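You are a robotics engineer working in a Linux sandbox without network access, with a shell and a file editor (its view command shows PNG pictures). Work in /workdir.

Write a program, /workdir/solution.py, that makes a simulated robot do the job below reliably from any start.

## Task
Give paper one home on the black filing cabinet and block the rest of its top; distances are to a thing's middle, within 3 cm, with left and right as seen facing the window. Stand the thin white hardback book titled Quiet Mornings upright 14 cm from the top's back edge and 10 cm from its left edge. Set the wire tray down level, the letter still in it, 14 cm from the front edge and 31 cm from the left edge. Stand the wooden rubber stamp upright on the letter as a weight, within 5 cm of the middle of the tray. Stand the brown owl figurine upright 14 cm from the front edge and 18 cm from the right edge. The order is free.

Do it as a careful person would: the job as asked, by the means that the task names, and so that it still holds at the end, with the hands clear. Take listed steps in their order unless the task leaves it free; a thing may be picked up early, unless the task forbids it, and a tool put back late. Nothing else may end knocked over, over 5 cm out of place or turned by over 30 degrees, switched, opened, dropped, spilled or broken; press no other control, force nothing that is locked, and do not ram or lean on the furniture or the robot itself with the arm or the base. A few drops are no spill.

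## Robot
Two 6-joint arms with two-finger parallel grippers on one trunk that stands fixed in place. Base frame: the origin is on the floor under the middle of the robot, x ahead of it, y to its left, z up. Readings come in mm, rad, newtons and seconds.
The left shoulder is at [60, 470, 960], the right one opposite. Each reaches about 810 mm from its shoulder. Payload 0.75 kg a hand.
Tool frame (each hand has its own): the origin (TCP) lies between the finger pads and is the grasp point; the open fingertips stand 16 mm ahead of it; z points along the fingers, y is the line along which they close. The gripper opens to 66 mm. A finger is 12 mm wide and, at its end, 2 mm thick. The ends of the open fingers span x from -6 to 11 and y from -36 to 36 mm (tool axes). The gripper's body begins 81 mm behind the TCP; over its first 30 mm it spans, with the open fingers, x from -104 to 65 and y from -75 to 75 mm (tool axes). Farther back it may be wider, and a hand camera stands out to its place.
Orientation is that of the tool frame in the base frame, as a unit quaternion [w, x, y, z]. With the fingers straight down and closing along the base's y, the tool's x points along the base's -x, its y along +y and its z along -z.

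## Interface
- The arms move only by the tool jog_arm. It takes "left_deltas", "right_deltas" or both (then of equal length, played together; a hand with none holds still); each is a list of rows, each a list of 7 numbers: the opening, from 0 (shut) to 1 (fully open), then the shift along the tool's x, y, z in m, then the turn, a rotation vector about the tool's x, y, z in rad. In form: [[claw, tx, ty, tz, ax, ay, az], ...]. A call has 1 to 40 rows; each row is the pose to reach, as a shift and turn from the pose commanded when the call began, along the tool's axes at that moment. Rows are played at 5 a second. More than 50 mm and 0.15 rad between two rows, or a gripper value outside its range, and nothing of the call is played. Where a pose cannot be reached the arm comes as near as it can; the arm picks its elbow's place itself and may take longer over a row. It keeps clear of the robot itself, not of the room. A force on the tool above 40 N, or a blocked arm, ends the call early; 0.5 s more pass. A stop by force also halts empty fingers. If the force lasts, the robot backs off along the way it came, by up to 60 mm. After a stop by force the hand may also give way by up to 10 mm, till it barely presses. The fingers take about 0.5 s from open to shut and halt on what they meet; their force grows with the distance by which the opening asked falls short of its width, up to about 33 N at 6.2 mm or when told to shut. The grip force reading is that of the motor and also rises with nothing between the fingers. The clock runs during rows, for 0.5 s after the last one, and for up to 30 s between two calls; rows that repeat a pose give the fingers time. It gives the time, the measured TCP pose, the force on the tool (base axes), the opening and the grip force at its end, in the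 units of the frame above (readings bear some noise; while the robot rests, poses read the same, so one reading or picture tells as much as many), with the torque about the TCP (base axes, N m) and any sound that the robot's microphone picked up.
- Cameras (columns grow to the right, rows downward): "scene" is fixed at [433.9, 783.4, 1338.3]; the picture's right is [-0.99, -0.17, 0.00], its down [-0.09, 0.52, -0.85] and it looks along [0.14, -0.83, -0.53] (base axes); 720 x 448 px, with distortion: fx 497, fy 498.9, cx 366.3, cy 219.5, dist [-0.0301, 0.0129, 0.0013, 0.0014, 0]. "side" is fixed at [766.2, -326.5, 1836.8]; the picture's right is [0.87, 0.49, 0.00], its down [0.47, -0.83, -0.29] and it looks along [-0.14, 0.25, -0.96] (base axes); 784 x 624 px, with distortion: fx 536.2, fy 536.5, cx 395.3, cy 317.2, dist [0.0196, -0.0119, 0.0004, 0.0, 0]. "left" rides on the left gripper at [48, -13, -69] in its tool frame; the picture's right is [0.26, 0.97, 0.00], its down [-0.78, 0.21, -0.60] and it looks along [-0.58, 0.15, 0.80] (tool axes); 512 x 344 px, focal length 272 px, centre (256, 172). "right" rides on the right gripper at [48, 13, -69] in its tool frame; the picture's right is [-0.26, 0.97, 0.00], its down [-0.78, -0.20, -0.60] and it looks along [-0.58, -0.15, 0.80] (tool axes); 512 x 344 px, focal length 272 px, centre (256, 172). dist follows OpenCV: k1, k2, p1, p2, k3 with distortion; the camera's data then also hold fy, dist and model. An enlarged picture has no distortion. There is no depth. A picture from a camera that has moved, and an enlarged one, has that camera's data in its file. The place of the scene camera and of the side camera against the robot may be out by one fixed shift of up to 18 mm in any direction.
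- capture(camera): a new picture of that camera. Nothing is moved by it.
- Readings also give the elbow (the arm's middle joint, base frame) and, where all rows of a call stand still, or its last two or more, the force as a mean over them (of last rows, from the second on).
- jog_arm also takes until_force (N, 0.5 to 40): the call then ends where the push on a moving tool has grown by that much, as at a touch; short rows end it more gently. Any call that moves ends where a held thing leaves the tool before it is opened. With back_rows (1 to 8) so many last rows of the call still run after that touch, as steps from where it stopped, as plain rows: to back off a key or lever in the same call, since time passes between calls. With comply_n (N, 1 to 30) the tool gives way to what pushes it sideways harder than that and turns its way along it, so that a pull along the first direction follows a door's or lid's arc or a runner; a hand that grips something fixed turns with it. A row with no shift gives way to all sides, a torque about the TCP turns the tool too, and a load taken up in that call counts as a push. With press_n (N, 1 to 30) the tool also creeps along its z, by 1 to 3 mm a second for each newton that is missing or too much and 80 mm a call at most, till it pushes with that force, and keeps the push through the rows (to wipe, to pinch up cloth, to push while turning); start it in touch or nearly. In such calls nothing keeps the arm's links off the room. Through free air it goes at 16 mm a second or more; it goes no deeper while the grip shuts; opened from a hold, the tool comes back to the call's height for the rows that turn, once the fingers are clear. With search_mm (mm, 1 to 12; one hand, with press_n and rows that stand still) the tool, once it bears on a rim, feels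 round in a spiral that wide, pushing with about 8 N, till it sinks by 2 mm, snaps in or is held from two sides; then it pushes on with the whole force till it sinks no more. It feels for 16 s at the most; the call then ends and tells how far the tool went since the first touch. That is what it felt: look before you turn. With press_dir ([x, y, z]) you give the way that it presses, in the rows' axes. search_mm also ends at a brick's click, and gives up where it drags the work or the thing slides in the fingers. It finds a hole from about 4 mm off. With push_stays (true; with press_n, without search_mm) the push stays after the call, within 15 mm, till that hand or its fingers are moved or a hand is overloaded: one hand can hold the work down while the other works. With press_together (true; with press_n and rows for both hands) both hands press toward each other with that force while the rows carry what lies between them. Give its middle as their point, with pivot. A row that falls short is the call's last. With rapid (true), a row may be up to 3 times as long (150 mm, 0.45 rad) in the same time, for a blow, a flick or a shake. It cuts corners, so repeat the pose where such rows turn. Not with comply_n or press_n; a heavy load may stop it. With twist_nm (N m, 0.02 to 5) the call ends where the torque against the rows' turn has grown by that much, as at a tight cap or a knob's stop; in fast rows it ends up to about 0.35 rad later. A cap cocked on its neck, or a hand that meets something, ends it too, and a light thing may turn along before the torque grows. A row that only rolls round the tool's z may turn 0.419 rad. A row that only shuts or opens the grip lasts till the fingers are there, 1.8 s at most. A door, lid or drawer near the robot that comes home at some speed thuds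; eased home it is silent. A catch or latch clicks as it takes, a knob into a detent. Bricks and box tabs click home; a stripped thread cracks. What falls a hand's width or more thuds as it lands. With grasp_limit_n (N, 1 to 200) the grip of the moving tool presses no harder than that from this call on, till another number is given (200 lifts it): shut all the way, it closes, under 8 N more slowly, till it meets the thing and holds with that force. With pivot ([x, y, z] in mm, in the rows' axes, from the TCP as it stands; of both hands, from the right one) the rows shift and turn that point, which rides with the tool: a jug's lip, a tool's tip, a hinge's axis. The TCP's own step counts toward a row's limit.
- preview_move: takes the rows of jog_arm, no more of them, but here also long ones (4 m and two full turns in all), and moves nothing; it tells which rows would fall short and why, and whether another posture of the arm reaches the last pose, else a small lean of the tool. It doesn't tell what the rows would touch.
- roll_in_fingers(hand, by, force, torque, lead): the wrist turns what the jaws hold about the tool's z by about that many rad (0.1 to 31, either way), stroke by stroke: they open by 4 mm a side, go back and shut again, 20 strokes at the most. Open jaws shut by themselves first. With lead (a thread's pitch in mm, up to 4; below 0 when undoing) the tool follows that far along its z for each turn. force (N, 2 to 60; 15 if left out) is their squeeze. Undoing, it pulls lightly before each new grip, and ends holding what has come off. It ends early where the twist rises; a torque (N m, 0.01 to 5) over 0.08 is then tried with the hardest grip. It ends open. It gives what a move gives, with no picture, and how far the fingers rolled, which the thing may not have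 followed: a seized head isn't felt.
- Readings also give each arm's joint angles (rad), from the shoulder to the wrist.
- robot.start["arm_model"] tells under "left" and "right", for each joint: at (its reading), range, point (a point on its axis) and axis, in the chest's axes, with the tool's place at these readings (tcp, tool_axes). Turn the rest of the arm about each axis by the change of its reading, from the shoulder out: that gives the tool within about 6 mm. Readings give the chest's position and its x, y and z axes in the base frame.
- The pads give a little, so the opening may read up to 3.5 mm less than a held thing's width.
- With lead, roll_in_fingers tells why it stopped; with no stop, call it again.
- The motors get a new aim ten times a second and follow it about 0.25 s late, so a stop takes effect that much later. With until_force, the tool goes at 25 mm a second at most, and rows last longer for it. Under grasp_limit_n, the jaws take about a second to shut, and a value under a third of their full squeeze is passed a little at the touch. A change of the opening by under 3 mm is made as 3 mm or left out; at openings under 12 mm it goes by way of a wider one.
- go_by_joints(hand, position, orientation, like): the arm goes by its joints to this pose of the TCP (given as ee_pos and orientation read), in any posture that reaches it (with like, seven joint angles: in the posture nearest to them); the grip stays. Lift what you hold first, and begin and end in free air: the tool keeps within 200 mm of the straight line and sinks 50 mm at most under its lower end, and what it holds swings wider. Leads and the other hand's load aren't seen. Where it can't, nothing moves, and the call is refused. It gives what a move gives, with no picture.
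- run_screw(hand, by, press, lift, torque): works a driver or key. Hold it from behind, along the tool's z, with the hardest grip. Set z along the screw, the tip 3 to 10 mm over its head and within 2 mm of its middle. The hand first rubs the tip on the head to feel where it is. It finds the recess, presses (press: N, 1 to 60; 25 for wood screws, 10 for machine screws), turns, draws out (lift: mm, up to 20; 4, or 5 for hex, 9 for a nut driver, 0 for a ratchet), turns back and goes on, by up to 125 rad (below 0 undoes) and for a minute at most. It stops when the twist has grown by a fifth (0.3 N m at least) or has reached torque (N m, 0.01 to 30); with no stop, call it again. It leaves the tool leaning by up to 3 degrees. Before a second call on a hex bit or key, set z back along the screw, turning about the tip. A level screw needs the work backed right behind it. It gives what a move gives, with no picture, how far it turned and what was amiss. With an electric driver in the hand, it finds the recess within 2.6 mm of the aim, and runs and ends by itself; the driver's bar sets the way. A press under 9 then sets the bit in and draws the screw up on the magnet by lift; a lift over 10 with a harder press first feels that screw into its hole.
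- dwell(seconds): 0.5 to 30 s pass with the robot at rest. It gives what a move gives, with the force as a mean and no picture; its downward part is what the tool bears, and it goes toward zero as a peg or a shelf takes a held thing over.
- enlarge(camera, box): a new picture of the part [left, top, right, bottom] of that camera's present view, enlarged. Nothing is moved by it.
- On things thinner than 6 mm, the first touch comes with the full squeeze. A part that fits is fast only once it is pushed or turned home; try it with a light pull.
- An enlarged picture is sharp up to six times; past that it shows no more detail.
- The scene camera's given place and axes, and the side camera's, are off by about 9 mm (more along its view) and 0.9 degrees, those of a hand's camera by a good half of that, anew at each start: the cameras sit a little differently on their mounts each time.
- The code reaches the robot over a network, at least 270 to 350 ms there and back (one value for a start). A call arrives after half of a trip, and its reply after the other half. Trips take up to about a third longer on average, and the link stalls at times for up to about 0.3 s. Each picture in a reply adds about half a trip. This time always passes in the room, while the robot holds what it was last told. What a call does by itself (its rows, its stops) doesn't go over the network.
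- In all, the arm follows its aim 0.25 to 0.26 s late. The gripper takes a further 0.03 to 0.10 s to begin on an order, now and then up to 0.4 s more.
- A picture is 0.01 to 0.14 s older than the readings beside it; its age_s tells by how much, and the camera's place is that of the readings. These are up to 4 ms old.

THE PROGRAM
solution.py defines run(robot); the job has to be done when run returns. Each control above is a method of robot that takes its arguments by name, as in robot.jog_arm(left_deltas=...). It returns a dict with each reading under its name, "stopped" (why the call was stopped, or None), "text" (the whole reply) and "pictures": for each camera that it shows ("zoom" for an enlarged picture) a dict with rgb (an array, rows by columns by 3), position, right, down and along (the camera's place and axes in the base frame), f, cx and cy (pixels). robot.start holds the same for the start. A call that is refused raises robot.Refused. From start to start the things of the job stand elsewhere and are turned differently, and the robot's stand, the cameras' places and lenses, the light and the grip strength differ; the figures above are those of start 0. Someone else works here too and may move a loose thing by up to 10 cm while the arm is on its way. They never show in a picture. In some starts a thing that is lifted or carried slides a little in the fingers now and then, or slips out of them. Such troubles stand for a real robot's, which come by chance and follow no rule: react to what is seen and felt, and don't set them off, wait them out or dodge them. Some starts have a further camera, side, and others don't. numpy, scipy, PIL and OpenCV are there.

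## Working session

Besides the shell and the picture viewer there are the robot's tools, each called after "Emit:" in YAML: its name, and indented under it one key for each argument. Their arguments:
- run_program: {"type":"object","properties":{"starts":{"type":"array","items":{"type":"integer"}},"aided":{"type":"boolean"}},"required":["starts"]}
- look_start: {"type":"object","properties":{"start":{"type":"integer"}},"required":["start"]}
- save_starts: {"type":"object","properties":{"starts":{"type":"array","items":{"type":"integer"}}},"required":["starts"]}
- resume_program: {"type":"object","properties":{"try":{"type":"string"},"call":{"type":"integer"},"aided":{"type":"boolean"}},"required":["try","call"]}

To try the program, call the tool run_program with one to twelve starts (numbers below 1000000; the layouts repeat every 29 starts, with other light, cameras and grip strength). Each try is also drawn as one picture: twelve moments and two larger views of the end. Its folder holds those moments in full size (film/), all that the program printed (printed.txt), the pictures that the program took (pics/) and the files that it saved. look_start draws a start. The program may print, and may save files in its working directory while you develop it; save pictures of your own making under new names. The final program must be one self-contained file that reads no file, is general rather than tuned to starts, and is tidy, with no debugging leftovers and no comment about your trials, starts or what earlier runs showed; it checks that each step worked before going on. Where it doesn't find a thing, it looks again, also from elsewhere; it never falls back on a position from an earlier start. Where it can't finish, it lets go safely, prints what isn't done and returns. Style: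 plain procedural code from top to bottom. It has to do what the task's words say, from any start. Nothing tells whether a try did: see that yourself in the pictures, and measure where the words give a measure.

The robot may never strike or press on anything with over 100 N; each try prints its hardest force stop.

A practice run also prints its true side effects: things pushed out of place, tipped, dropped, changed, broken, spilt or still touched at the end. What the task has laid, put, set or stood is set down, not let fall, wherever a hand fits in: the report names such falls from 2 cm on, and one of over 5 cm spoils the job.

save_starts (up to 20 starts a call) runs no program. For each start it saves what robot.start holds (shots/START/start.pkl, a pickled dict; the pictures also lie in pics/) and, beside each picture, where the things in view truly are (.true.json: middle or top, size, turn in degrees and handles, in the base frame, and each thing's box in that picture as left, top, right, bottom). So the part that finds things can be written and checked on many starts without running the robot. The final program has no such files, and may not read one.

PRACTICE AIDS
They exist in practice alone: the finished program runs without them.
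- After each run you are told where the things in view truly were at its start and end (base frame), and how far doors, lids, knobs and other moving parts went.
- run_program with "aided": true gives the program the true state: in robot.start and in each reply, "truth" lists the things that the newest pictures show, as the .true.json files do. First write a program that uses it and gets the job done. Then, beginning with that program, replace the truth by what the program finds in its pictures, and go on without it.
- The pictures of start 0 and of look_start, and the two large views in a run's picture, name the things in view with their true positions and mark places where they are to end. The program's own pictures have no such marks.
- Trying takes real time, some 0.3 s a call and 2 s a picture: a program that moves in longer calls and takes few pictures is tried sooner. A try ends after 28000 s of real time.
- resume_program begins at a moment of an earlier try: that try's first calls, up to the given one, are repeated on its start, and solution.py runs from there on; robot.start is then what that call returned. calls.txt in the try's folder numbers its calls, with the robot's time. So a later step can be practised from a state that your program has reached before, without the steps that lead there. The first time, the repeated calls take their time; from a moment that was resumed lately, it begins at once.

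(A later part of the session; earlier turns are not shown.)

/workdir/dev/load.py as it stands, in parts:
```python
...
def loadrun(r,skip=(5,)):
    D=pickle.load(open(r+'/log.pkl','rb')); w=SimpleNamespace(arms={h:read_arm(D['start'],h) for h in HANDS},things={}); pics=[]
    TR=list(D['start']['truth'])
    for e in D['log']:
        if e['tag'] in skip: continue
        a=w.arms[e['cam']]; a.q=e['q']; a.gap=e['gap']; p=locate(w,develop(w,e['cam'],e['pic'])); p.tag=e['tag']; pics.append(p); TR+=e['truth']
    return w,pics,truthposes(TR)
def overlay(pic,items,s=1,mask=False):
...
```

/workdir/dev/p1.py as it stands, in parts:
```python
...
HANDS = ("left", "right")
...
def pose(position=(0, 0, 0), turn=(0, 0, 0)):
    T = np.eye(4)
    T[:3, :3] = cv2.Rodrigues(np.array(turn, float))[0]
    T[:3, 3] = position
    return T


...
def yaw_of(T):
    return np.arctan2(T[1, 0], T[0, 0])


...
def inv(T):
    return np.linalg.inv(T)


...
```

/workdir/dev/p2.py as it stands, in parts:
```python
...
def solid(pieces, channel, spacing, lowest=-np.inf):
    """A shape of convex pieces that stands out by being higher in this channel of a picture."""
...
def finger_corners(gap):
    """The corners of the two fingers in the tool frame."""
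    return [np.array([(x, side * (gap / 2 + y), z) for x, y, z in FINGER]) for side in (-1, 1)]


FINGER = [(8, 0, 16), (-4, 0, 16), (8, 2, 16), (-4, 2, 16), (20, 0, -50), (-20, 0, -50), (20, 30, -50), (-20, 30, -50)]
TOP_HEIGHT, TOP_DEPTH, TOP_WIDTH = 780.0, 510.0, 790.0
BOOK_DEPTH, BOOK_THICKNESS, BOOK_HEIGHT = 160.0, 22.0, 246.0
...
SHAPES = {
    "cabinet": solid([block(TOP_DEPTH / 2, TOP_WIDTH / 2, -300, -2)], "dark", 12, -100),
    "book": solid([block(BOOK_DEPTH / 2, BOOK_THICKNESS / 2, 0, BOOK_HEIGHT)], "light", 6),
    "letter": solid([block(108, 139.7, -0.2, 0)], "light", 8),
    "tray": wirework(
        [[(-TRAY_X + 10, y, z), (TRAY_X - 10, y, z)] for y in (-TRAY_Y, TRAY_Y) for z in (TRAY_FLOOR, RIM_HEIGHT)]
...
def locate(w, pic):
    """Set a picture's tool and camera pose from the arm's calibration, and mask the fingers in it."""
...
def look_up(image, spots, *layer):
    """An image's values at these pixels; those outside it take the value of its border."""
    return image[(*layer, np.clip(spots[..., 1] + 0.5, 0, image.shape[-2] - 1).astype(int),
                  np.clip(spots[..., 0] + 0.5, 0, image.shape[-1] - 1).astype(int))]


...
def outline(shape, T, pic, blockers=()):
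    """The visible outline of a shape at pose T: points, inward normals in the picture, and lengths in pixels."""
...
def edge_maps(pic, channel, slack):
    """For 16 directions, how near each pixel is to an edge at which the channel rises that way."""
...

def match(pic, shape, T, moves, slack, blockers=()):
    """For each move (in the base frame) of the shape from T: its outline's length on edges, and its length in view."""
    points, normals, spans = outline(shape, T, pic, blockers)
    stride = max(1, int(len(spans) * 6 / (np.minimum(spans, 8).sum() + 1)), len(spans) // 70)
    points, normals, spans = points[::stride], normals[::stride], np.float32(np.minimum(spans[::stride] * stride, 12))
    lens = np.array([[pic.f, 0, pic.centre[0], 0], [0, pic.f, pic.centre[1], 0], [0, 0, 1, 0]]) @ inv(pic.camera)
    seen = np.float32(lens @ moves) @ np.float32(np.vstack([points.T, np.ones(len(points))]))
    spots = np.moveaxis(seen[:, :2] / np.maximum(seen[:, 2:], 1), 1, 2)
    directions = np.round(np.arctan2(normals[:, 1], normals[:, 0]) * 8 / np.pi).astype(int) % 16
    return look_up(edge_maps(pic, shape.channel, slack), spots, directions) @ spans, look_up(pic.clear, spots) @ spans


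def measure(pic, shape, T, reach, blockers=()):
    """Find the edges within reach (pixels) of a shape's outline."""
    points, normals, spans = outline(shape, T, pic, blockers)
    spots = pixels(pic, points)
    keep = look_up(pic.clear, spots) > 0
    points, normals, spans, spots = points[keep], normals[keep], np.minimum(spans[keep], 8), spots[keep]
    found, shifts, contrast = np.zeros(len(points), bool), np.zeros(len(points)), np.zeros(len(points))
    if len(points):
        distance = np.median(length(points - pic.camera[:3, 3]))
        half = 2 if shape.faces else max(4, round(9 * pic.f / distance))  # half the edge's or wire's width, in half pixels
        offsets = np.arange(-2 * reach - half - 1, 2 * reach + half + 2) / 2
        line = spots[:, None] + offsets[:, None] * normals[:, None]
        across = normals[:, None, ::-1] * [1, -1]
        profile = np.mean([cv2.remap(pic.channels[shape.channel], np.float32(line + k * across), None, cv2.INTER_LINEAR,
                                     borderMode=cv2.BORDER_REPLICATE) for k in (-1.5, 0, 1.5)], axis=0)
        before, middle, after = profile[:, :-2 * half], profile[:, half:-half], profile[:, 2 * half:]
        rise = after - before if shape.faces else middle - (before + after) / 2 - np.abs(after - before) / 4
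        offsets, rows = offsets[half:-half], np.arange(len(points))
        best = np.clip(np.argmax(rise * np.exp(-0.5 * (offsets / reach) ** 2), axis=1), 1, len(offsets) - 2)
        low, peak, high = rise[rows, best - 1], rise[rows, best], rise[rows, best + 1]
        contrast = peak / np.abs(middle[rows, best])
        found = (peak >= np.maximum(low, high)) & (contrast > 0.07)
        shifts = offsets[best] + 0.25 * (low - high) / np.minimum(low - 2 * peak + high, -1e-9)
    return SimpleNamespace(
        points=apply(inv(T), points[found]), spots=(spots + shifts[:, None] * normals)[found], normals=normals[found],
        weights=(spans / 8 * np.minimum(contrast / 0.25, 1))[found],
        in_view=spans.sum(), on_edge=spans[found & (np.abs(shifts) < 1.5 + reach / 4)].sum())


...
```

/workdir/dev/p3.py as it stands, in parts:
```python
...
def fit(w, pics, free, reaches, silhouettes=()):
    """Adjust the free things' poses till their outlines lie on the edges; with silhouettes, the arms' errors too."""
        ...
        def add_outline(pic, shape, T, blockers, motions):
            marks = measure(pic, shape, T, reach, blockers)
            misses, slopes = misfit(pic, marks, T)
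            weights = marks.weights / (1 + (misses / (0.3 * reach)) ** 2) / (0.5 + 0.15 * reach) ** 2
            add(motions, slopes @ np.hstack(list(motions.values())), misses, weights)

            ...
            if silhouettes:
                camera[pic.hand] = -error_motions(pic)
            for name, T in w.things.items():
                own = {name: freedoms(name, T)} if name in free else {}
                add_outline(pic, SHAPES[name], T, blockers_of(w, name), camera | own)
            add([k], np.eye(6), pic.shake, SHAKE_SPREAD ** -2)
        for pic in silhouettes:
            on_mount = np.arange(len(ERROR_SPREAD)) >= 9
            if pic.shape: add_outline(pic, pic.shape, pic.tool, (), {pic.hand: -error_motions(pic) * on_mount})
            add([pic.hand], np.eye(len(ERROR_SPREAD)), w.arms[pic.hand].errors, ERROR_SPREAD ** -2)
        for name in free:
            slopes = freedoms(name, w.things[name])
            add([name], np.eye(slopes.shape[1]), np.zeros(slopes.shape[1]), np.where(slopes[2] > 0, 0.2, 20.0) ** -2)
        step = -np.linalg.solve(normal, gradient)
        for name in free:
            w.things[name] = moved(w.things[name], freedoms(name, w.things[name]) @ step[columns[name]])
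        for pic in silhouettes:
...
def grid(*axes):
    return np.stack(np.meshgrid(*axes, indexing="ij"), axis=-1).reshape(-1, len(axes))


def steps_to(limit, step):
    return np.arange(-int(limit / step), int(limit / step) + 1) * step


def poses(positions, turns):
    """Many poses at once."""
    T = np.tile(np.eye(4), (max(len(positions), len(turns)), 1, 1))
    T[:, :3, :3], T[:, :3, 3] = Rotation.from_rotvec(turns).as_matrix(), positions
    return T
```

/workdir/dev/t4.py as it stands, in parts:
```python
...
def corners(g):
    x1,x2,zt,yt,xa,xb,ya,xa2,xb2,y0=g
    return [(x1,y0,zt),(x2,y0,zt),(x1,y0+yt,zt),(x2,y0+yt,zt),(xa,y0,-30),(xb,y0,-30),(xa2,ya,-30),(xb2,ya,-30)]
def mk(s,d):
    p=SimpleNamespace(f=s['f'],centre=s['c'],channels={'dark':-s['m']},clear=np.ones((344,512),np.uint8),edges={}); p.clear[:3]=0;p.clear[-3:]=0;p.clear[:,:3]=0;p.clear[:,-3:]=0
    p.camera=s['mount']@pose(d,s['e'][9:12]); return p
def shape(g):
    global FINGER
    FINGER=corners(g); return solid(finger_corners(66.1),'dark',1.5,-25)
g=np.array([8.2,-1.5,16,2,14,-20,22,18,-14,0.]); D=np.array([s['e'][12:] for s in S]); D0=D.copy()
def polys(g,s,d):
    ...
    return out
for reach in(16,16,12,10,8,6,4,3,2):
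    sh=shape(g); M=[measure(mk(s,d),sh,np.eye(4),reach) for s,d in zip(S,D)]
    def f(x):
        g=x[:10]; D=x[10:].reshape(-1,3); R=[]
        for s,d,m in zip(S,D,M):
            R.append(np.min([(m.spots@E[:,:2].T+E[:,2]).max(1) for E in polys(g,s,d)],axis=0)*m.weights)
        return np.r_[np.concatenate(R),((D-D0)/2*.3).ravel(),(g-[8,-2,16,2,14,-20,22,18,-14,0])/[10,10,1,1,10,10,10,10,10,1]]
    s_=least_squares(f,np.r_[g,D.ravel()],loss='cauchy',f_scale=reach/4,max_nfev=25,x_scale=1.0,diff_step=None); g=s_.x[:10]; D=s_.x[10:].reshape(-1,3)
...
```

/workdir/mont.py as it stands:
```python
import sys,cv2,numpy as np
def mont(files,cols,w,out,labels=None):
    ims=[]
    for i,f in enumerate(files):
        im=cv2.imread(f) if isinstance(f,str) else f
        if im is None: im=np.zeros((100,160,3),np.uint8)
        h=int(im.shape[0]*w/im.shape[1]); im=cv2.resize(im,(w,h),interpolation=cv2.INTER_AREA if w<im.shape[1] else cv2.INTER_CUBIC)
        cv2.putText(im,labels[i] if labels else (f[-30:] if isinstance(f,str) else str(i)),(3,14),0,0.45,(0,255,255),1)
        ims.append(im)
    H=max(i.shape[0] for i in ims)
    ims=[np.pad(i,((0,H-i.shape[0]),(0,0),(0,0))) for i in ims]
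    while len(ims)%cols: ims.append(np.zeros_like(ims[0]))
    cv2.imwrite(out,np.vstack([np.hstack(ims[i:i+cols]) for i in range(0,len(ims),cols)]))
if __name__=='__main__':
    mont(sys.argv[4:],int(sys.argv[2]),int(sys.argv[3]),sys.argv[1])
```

View /workdir/view/a.png

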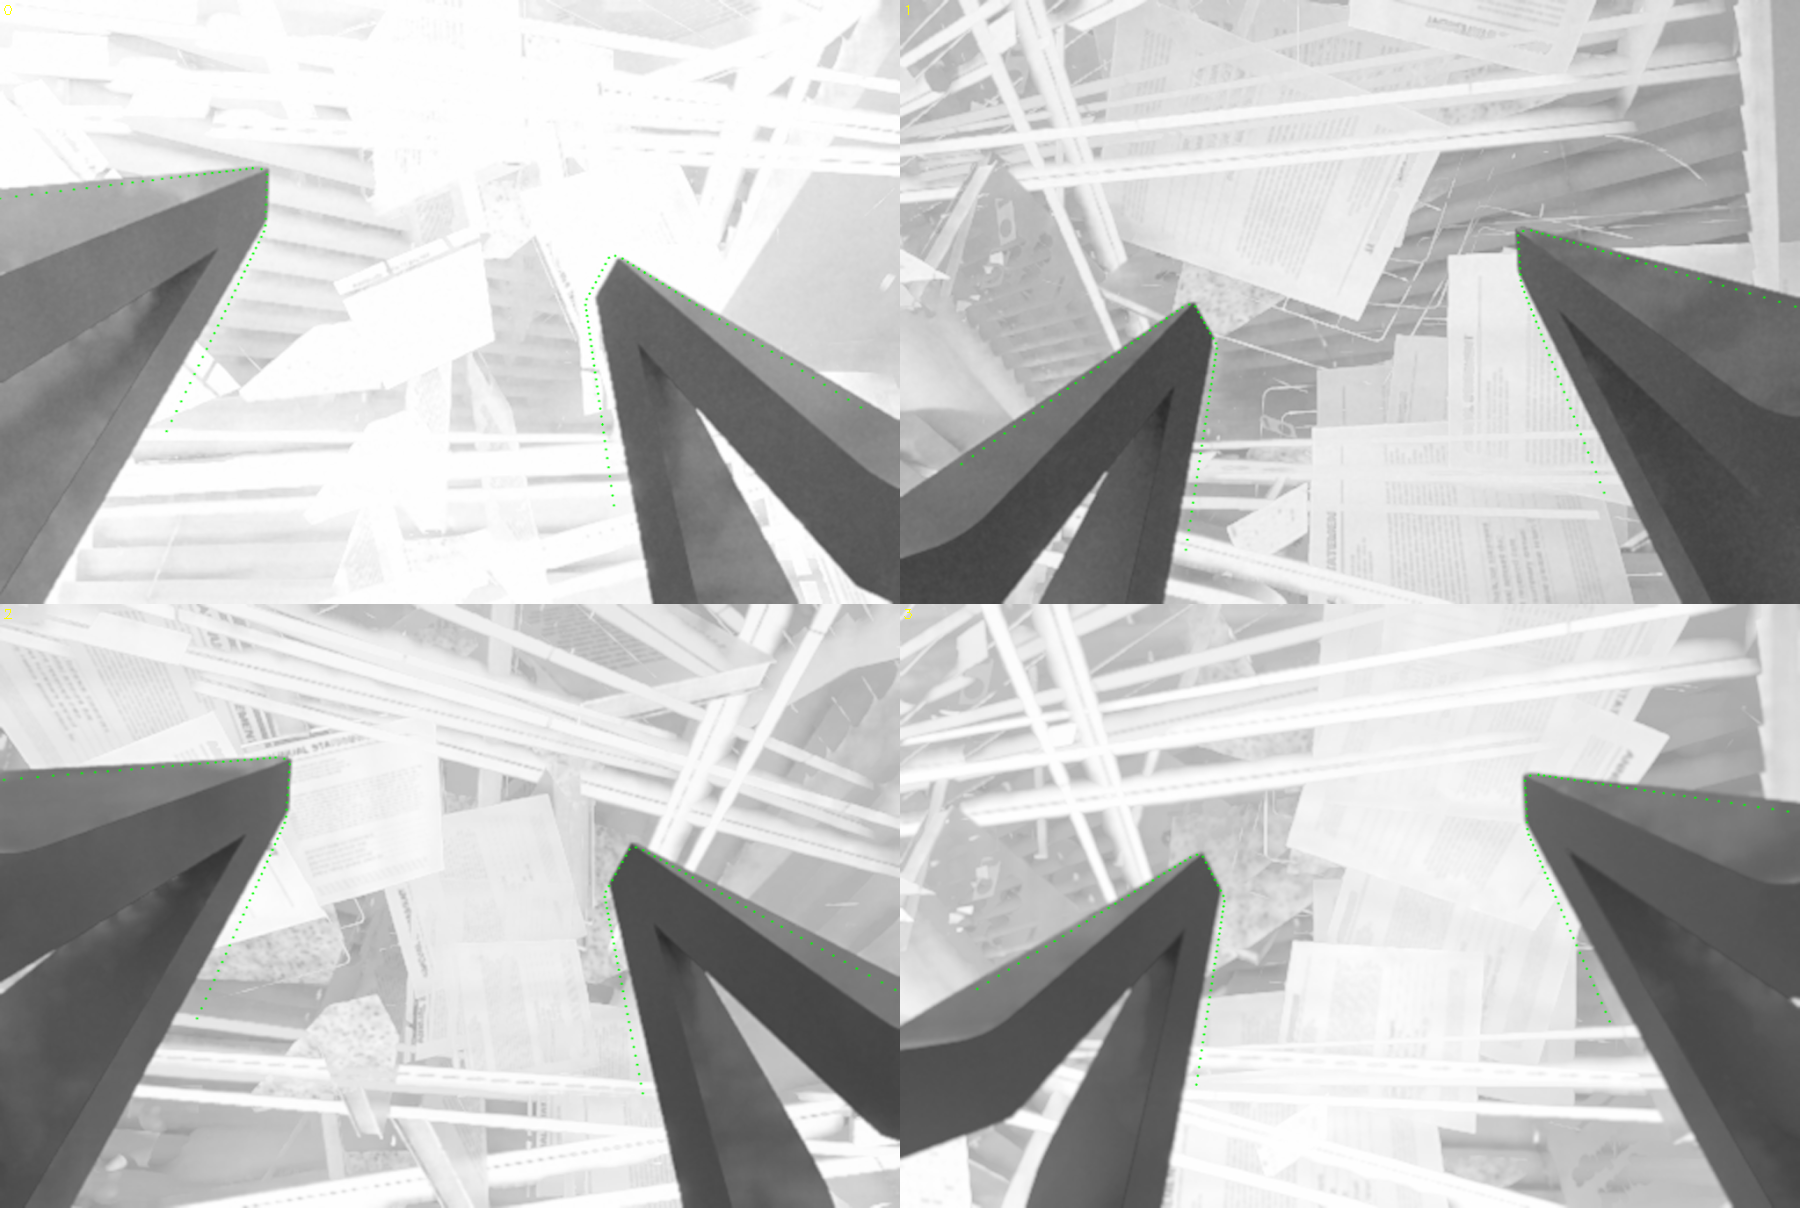

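```bash
cd /workdir/dev; sed -i 's/for reach in(16,16,12,10,8,6,4,3,2):/for reach in(16,12,10):/' t4.py; cat >> t4.py <<'E'
ims=[]
for s,d,m in list(zip(S,D,M))[:4]:
    p=mk(s,d); p.rgb=np.uint8(np.dstack([255*((s['m']-12)/255)**.6]*3)); im=overlay(p,[(shape(g),np.eye(4))],3)
    for u in m.spots: cv2.circle(im,tuple(np.int32((u+.5)*3).tolist()),2,(0,0,255),-1)
    ims.append(im[200:,100:1400])
mont(ims,2,900,'../view/a.png')
E
python t4.py | head -3
```

```text
16 [  9.08  -1.05  16.77   0.21  14.    -9.6   19.86  18.53 -12.46  -0.26] 0.339 [-0.78 -0.21  1.36] [1.6  1.18 2.66]
12 [  8.54  -2.04  15.73   0.34  14.    -9.9   19.59  18.09 -12.89   0.3 ] 0.36 [-0.73  0.93 -0.35] [1.59 1.22 2.72]
10 [  8.48  -1.66  16.13   1.06  14.    -9.72  20.03  18.17 -14.     0.12] 0.325 [-0.73  0.52  0.18] [1.56 1.23 2.72]
```

View /workdir/view/a.png

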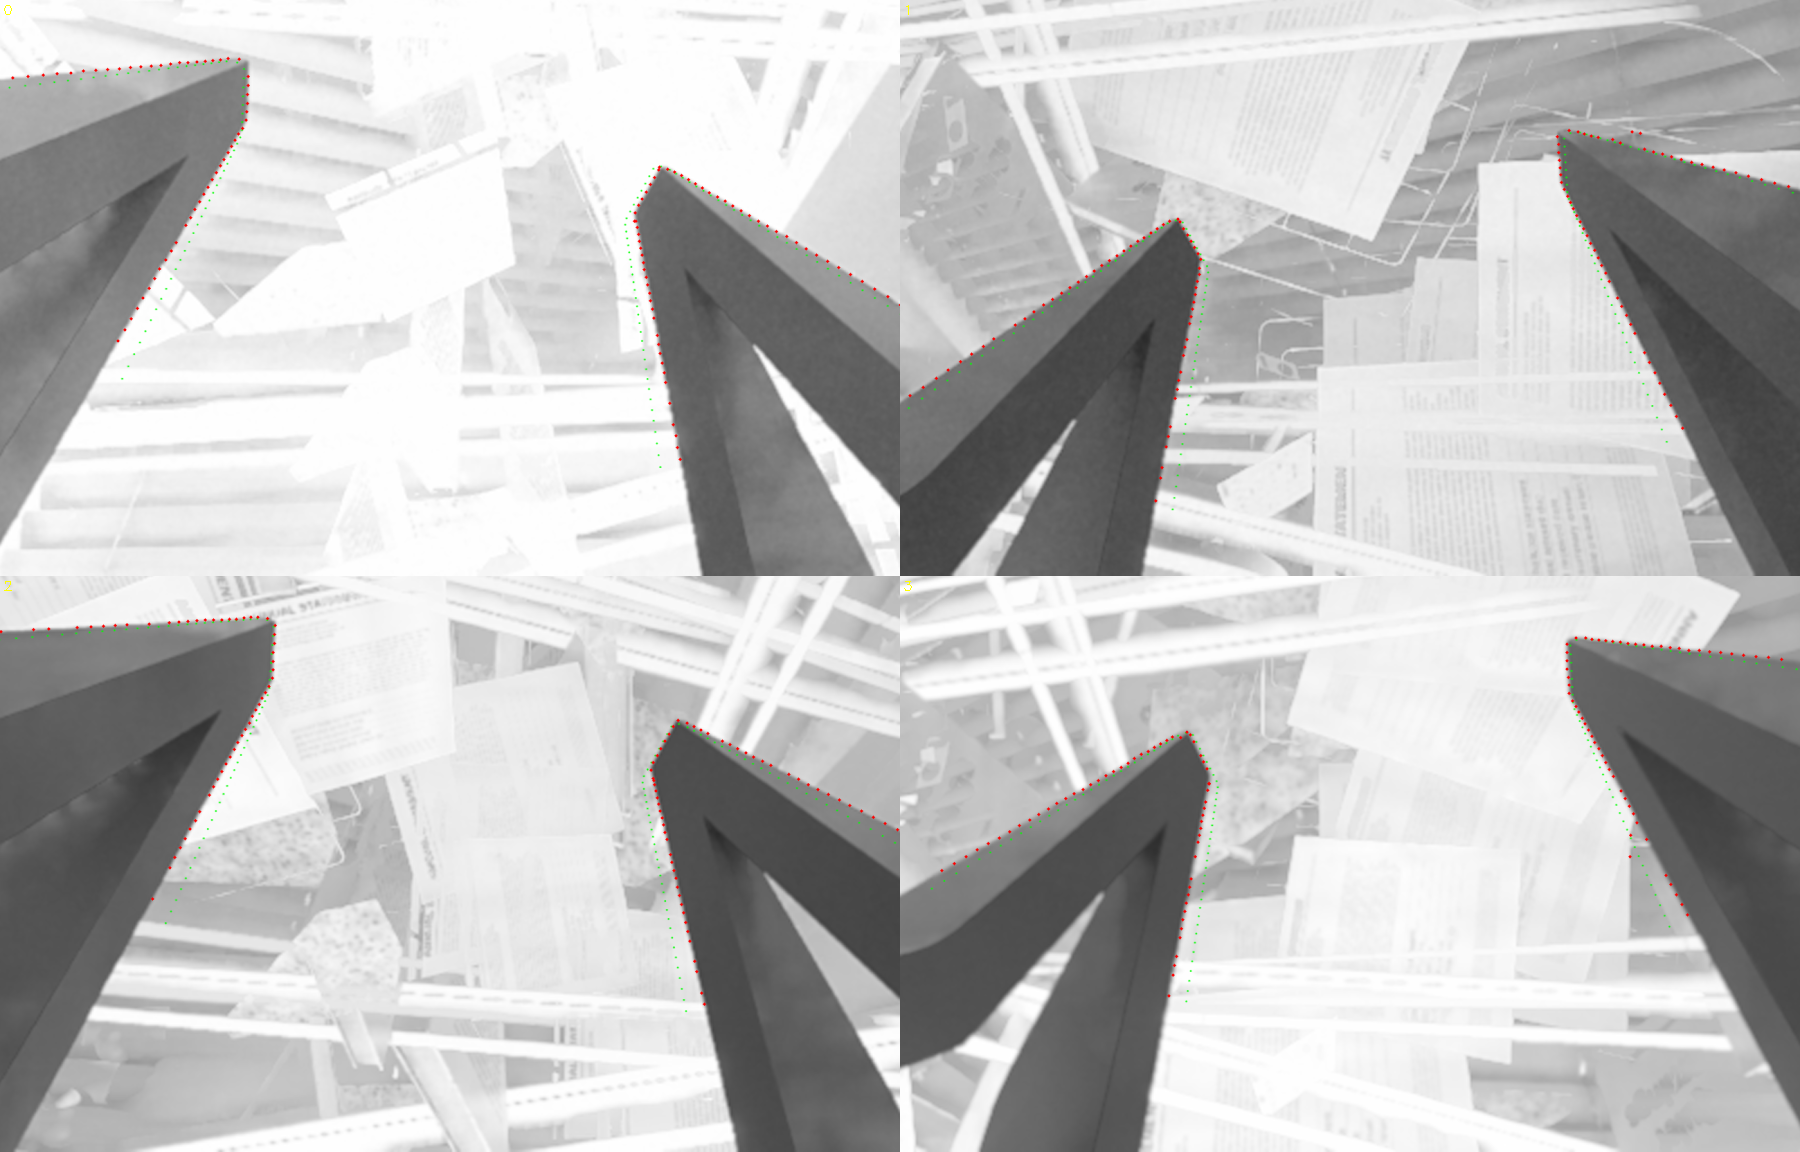

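```bash
cd /workdir/dev; python - <<'E'
s=open('t4.py').read()
s=s.replace("x1,x2,zt,yt,xa,xb,ya,xa2,xb2,y0=g","x1,x2,zt,yt,xa,xb,ya,xa2,yb,y0=g").replace("(xa,y0,-30),(xb,y0,-30),(xa2,ya,-30),(xb2,ya,-30)","(xa,yb,-30),(xb,yb,-30),(xa2,ya,-30),(xb,ya,-30)")
s=s.replace("[8.2,-1.5,16,2,14,-20,22,18,-14,0.]","[8.2,-1.5,16,2,14,-12,22,18,3,0.]").replace("[8,-2,16,2,14,-20,22,18,-14,0]","[8,-2,16,2,14,-12,22,18,3,0]").replace("(16,12,10)","(16,12,10,6,4,3)")
open('t4.py','w').write(s)
E
python t4.py
```

```text
16 [  8.66  -1.1   15.99   2.27  14.   -17.82  24.39  17.03   4.46  -0.12] 0.181 [-0.74  0.08  0.03] [1.18 1.22 2.69]
12 [  8.58  -1.16  15.98   2.42  14.   -17.79  24.11  17.2    4.48  -0.1 ] 0.152 [-0.73  0.07  0.05] [1.23 1.26 2.71]
10 [  8.57  -1.15  15.99   2.34  14.   -17.4   24.07  17.23   4.21  -0.09] 0.159 [-0.73  0.08  0.06] [1.23 1.27 2.71]
6 [  8.48  -1.05  16.     2.52  14.   -16.57  23.34  17.29   3.3   -0.08] 0.163 [-0.71  0.1   0.11] [1.2  1.27 2.73]
4 [  8.41  -0.68  16.     2.43  14.   -21.17  22.41  17.47   2.19  -0.07] 0.147 [-0.68  0.09  0.15] [1.15 1.27 2.67]
3 [  8.33  -1.25  16.02   2.26  14.   -17.61  22.14  17.48   0.77  -0.07] 0.103 [-0.67  0.11  0.18] [1.12 1.29 2.65]
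[[ 1.08 -1.7  -0.39 -0.24 -0.08 -2.2  -0.33 -1.2   1.35 -1.08  0.32 -0.48 -0.46 -0.94 -0.21 -1.93 -1.41 -1.54 -2.25  1.03 -0.38 -2.14  1.34 -2.2 ]
 [-2.    0.03 -0.41  1.52  0.13  2.61  0.67  0.41  0.68 -0.34  1.19 -0.68 -1.85 -0.85  1.46 -1.77  1.59 -0.28  2.29 -1.2  -1.99  0.11  0.77  0.57]
 [ 1.78 -2.3  -0.26 -1.77  3.31 -2.81  0.45 -2.96  1.82 -2.69  2.46 -0.6   5.1  -1.69  3.14 -1.58  2.8   0.17  0.32 -2.6   5.55 -3.42  2.68 -2.57]]
[-0.01 -0.73  0.47] [3.27 3.4  5.52]
```

View /workdir/view/a.png

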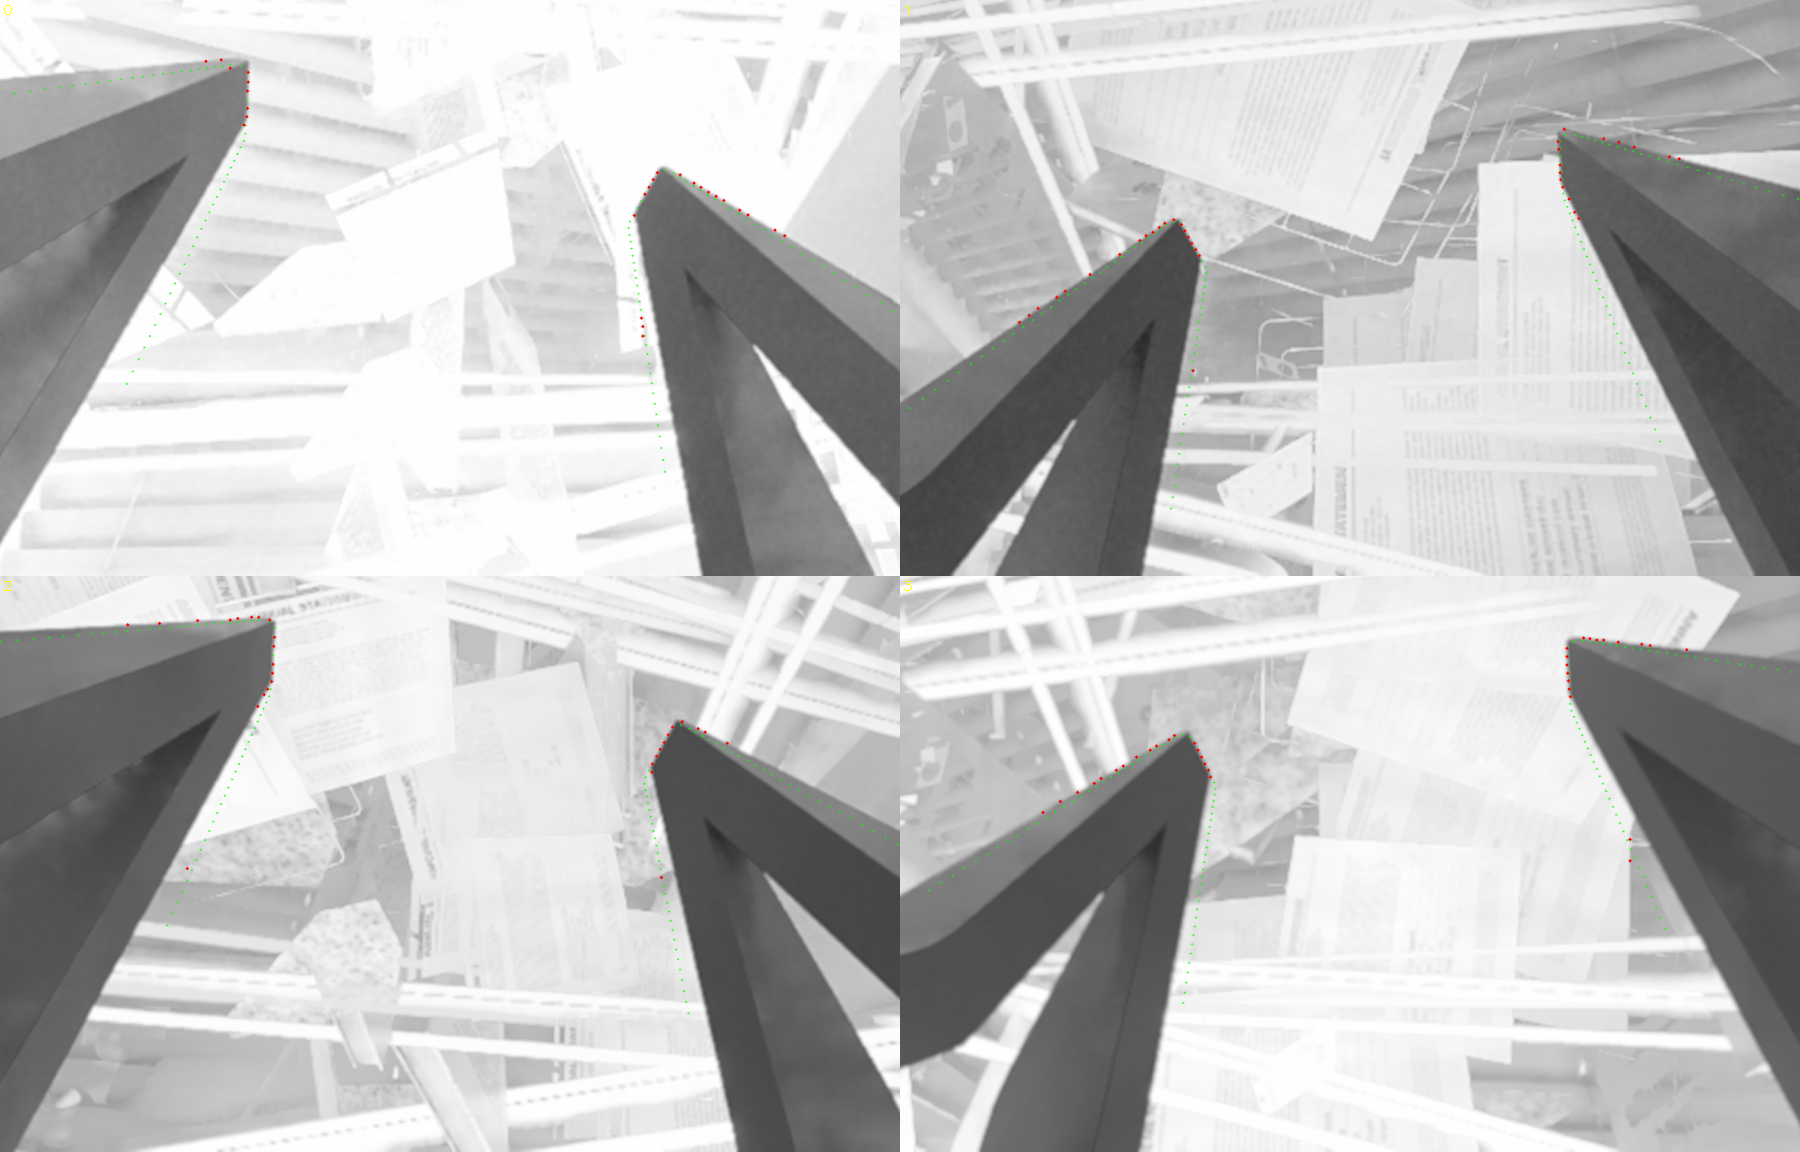

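```bash
cd /workdir/dev; python - <<'E'
s=open('t4.py').read()
s=s.replace("""    global FINGER
    FINGER=corners(g); return solid(finger_corners(66.1),'dark',1.5,-25)""","""    return solid([np.array([(x,side*(33.05+y),z) for x,y,z in corners(g)]) for side in (-1,1)],'dark',1.5,-25)""")
open('t4.py','w').write(s)
E
python t4.py
```

```text
16 [  8.7   -1.14  15.99   2.2   14.   -17.73  24.    17.21   4.48  -0.11] 0.158 [-0.73  0.09  0.03] [1.22 1.26 2.69]
12 [  8.63  -1.14  15.98   2.35  14.   -17.91  24.16  17.19   4.56  -0.1 ] 0.147 [-0.73  0.07  0.05] [1.22 1.27 2.7 ]
10 [  8.52  -1.14  15.97   2.65  14.   -17.98  24.1   17.22   4.59  -0.11] 0.146 [-0.73  0.06  0.07] [1.22 1.27 2.7 ]
6 [  8.52  -1.16  15.98   2.57  14.   -18.06  24.09  17.19   4.62  -0.11] 0.135 [-0.73  0.07  0.11] [1.2  1.26 2.71]
4 [  8.44  -1.17  16.     2.63  14.   -18.05  23.87  17.25   4.58  -0.13] 0.12 [-0.72  0.09  0.17] [1.2  1.26 2.72]
3 [  8.41  -1.19  16.02   2.62  14.   -18.16  23.71  17.29   4.61  -0.16] 0.099 [-0.72  0.12  0.23] [1.18 1.29 2.7 ]
[[ 1.21 -1.68 -0.65 -0.29 -0.15 -2.26 -0.23 -0.9   1.38 -1.31  0.24 -0.58 -0.44 -1.16 -0.37 -2.13 -1.35 -1.94 -2.33  0.8  -0.37 -2.18  1.69 -2.33]
 [-2.02 -0.38 -0.48  1.35 -0.    2.49  0.55  0.29  0.71 -0.38  1.02 -0.78 -2.07 -0.64  1.13 -1.26  1.35  0.85  2.23 -0.97 -2.33 -0.04  1.79  0.39]
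 [ 2.03 -2.13 -0.15 -1.6   3.23 -2.72  0.61 -2.67  1.72 -2.25  2.58 -0.65  5.31 -1.94  3.43 -1.88  2.96 -0.4   0.33 -2.92  5.91 -3.49  2.56 -2.44]]
[-0.06 -0.73  0.52] [3.3  3.49 5.5 ]
```

View /workdir/view/a.png

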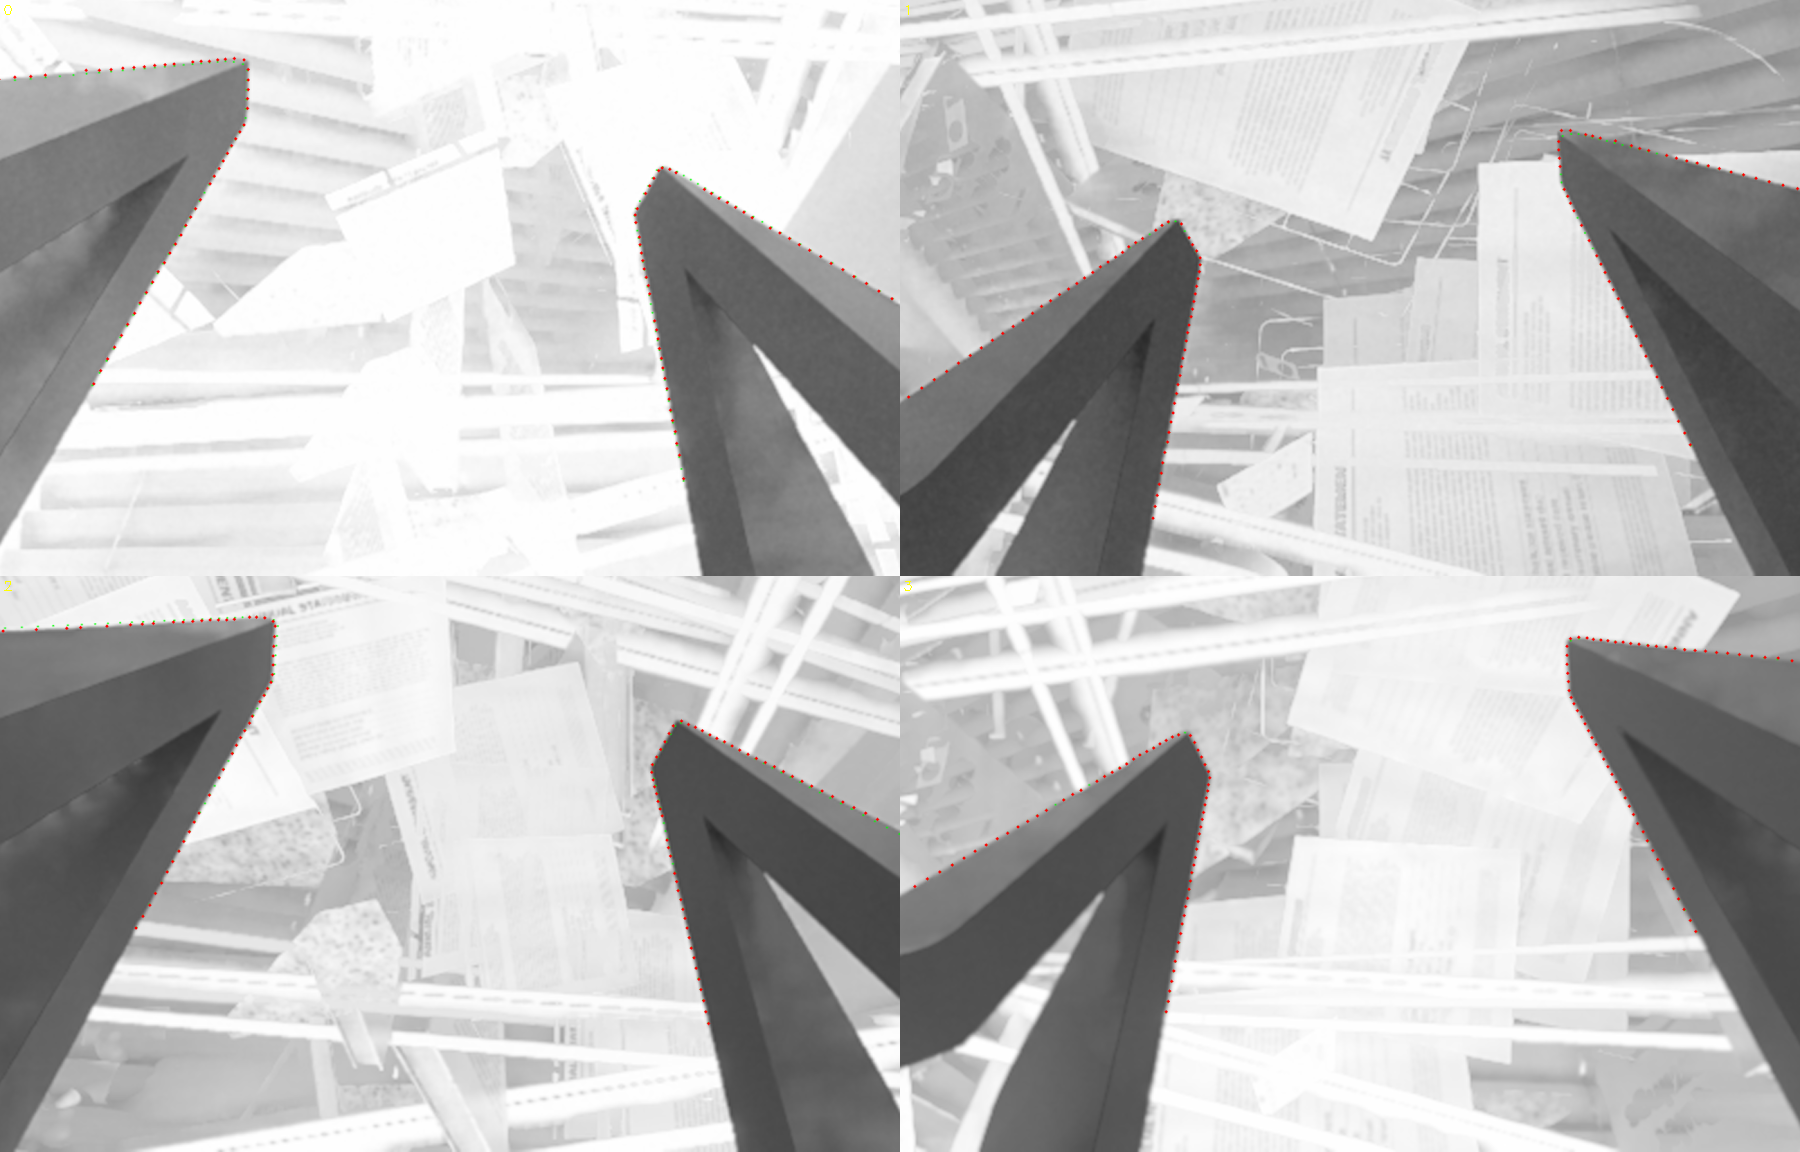

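```bash
cd /workdir/dev; ls ../runs/007_start2 ../runs/007_start2/* | head -50; python - <<'E'
s=open('p2.py').read()
old=s[s.index('FINGER = ['):s.index('TOP_HEIGHT, TOP_DEPTH')]
s=s.replace(old,'''FINGER = [(8.4, -0.15, 16), (-1.2, -0.15, 16), (8.4, 2.5, 16), (-1.2, 2.5, 16),
          (17.6, 7.7, -60), (-29.3, 7.7, -60), (23.1, 37.5, -60), (-29.3, 37.5, -60)]
''')
open('p2.py','w').write(s)
s=open('p3.py').read()
s=s.replace("if pic.shape: add_outline(pic, pic.shape,","add_outline(pic, pic.shape,")
s+='''

def finger_silhouette(w, pics):
    """One picture of a hand's fingers, which are all that stays dark in all its pictures; sets the camera's shift by it."""
    pic = SimpleNamespace(**vars(pics[0]))
    pic.shape, pic.fingers, pic.shake, pic.edges = solid(pic.fingers, "dark", 1.5, -25), [], np.zeros(6), {}
    pic.channels = {"dark": -np.max([each.channels["light"] for each in pics], axis=0)}
    locate(w, pic)
    shifts = grid(*[steps_to(18, 1.5)] * 3)
    scores = match(pic, pic.shape, pic.tool, poses(-shifts @ pic.camera[:3, :3].T, np.zeros((1, 3))), 7)[0]
    w.arms[pic.hand].errors[12:] = shifts[scores.argmax()]
    return locate(w, pic)


def find_cabinet(w, pics):
    """Search at once for the cabinet's top ahead of the robot and for the errors of both wrists."""
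    ahead = pose((620, 0, TOP_HEIGHT))
    places = poses(grid(steps_to(120, 20), steps_to(180, 20), [0]), np.zeros((1, 3)))
    errors = grid(*[steps_to(0.1, 0.025)] * 3)
    scores = {hand: np.zeros((len(places), len(errors))) for hand in HANDS}
    for pic in pics:
        undo = np.eye(4)
        for axis, point, angles in zip(pic.axes[3:], pic.points[3:], errors.T):
            undo = pose(point) @ poses(np.zeros((1, 3)), -angles[:, None] * axis) @ pose(-point) @ undo
        scores[pic.hand] += match(pic, SHAPES["cabinet"], ahead, (undo @ places[:, None]).reshape(-1, 4, 4), 13)[0].reshape(len(places), -1)
    best = sum(score.max(axis=1) for score in scores.values()).argmax()
    w.things["cabinet"] = places[best] @ ahead
    for hand, score in scores.items():
        w.arms[hand].errors[3:6] = errors[score[best].argmax()]
    for pic in pics:
        locate(w, pic)
    return scores
'''
open('p3.py','w').write(s)
s=open('p2.py').read()
old=s[s.index('def match('):s.index('def measure(')]
s=s.replace(old,'''def match(pic, shape, T, moves, slack, blockers=()):
    """For each move (in the base frame) of the shape from T: its outline's length on edges, and its length in view."""
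    points, normals, spans = outline(shape, T, pic, blockers)
    stride = len(spans) // 40 + 1
    points, normals, spans = points[::stride], normals[::stride], np.float32(np.minimum(spans[::stride], 8) * stride)
    points = np.float32(np.vstack([points.T, np.ones(len(points))]))
    lens = np.array([[pic.f, 0, pic.centre[0], 0], [0, pic.f, pic.centre[1], 0], [0, 0, 1, 0]]) @ inv(pic.camera)
    directions = np.round(np.arctan2(normals[:, 1], normals[:, 0]) * 8 / np.pi).astype(int) % 16
    lengths = []
    for some in np.array_split(moves, len(moves) // 4000 + 1):
        seen = np.float32(lens @ some) @ points
        spots = np.moveaxis(seen[:, :2] / np.maximum(seen[:, 2:], 1), 1, 2)
        lengths.append([look_up(edge_maps(pic, shape.channel, slack), spots, directions) @ spans, look_up(pic.clear, spots) @ spans])
    return np.hstack(lengths)


''')
open('p2.py','w').write(s)
E
cat > t5.py <<'E'
from load import *
CAL=pickle.load(open('cal_true.pkl','rb'))
for r in CAL:
    t0=time.time(); w,pics,T=loadrun(f'../runs/007_start{r}')
    sil=[finger_silhouette(w,[p for p in pics if p.hand==h]) for h in HANDS]
    for p in pics: locate(w,p)
    sc=find_cabinet(w,pics); t1=time.time()-t0
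    c0=w.things['cabinet'][:2,3]-T['cabinet'][:2,3]
    tot=sum(s.max(1) for s in sc.values()).reshape(13,19); i,j=np.unravel_index(tot.argmax(),tot.shape); t2=tot.copy(); t2[max(0,i-2):i+3,max(0,j-2):j+3]=0
    e0=[np.degrees(w.arms[h].errors[3:6]-CAL[r][h][3:6]).round(0) for h in HANDS]
    fit(w,pics,['cabinet'],(14,12,10,8,6,5,4,3,3),sil)
    print(r,round(t1,1),c0,int(tot.max()),int(t2.max()),e0,w.things['cabinet'][:2,3]-T['cabinet'][:2,3],np.degrees(yaw_of(w.things['cabinet'])).round(1),[np.degrees(w.arms[h].errors[3:6]-CAL[r][h][3:6]).round(1) for h in HANDS],[(w.arms[h].errors[12:]-CAL[r][h][12:]).round(0) for h in HANDS])
E
python t5.py | sed 's/array//g'
```

```text
../runs/007_start2/calls.txt
../runs/007_start2/film.png
../runs/007_start2/log.pkl
../runs/007_start2/printed.txt
../runs/007_start2/solution.py

../runs/007_start2:
calls.txt
film
film.png
log.pkl
pics
printed.txt
solution.py

../runs/007_start2/film:
00_0s.png
01_6s.png
02_6s.png
03_11s.png
04_16s.png
05_22s.png
06_22s.png
07_31s.png
08_38s.png
09_44s.png
10_44s.png
11_45s.png

../runs/007_start2/pics:
000_left.json
000_left.png
000_right.json
000_right.png
000_scene.json
000_scene.png
000_side.json
000_side.png
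004_left.json
004_left.png
005_right.json
005_right.png
007_left.json
007_left.png
008_right.json
008_right.png
011_left.json
011_left.png
013_right.json
013_right.png
0 2.9 [0. 5.] 4380 3892 [([ 1.,  0., -2.]), ([1., 0., 0.])] [22.98 12.44] 1.7 [([ 0. , -0.3, -0.5]), ([-1.3, -1.2,  0.4])] [([ 1., -2.,  2.]), ([-2., -1., -2.])]
2 2.5 [ 30. -15.] 3813 3756 [([-0., -2., -0.]), ([-1., -0.,  0.])] [29.55  1.76] 0.5 [([-1.1,  0.4,  0.7]), ([-1.1, -0.9,  0.4])] [([ 0., -0., -0.]), ([-1.,  1., -1.])]
3 2.5 [10. -5.] 3063 2940 [([ 1., -1., -0.]), ([-2.,  1.,  1.])] [ 6.39 10.95] 0.7 [([ 0. ,  0. , -0.5]), ([-0.6, -0.5,  0.3])] [([-1., -0.,  4.]), ([-3.,  2., -3.])]
8 2.6 [-10.  -5.] 3663 3360 [([ 1.,  0., -1.]), ([0., 2., 1.])] [ 2.59 -8.91] -0.2 [([ 0.6,  0.1, -0.9]), ([-1.4,  1.5,  1.2])] [([-0.,  1.,  1.]), ([-1.,  0., -3.])]
10 2.6 [  0. -15.] 4158 3810 [([ 1., -1., -1.]), ([-3.,  0., -0.])] [-6.38 -7.3 ] -1.0 [([ 0.1, -0.2, -0.5]), ([-0.2,  0.1,  0.3])] [([1., 1., 2.]), ([-1., -0., -2.])]
11 2.5 [ 10. -25.] 3824 3660 [([ 1., -1.,  0.]), ([ 1., -0.,  2.])] [  3.35 -25.32] 0.8 [([ 1.6, -1.4,  1.3]), ([ 0.5, -0.8,  2. ])] [([1., 1., 3.]), ([-2., -1., -1.])]
13 2.6 [ 0. 15.] 3689 3339 [([-1.,  0., -1.]), ([-0.,  2.,  1.])] [26.56 27.98] 3.2 [([-0.2, -0.1,  0.2]), ([-2.9, -0.5,  0.6])] [([-0., -2.,  5.]), ([-2., -1., -2.])]
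14 2.5 [20.  5.] 4389 3791 [([-2., -1., -0.]), ([-1., -1., -0.])] [ 3.   -1.91] -0.4 [([ 0.2, -0. , -0.5]), ([-0.4,  0.7,  0.1])] [([-0.,  1.,  3.]), ([-2., -2., -2.])]
16 2.4 [-30.   5.] 3515 3244 [([ 0.,  2., -0.]), ([1., 1., 0.])] [-17.5   -7.95] -0.9 [([-0.1,  0.2,  0.4]), ([ 0.5, -0.1,  0.5])] [([-1.,  2.,  3.]), ([-3.,  1.,  0.])]
17 2.4 [20. -5.] 4434 3925 [([ 1., -1., -0.]), ([ 0., -0.,  1.])] [ 4.75 -2.44] -0.2 [([ 0.2, -0.4, -0.5]), ([-0.1, -0.1,  0.4])] [([-3.,  2.,  1.]), ([ 1., -2., -3.])]
26 2.4 [10. -5.] 4228 3746 [([-1., -1.,  1.]), ([-0.,  1., -0.])] [ 0.98 -3.17] 0.3 [([ 0.5, -0.9,  0.2]), ([ 0.1,  1.2, -0.7])] [([-0., -3.,  6.]), ([-1., -1., -3.])]
28 2.6 [10.  5.] 4015 3580 [([-3., -1., -1.]), ([ 0.,  0., -1.])] [9.19 4.47] 1.0 [([-0.1,  0. , -0.6]), ([-0.7,  0.4,  0.4])] [([1., 1., 3.]), ([-3., -0., -2.])]
```

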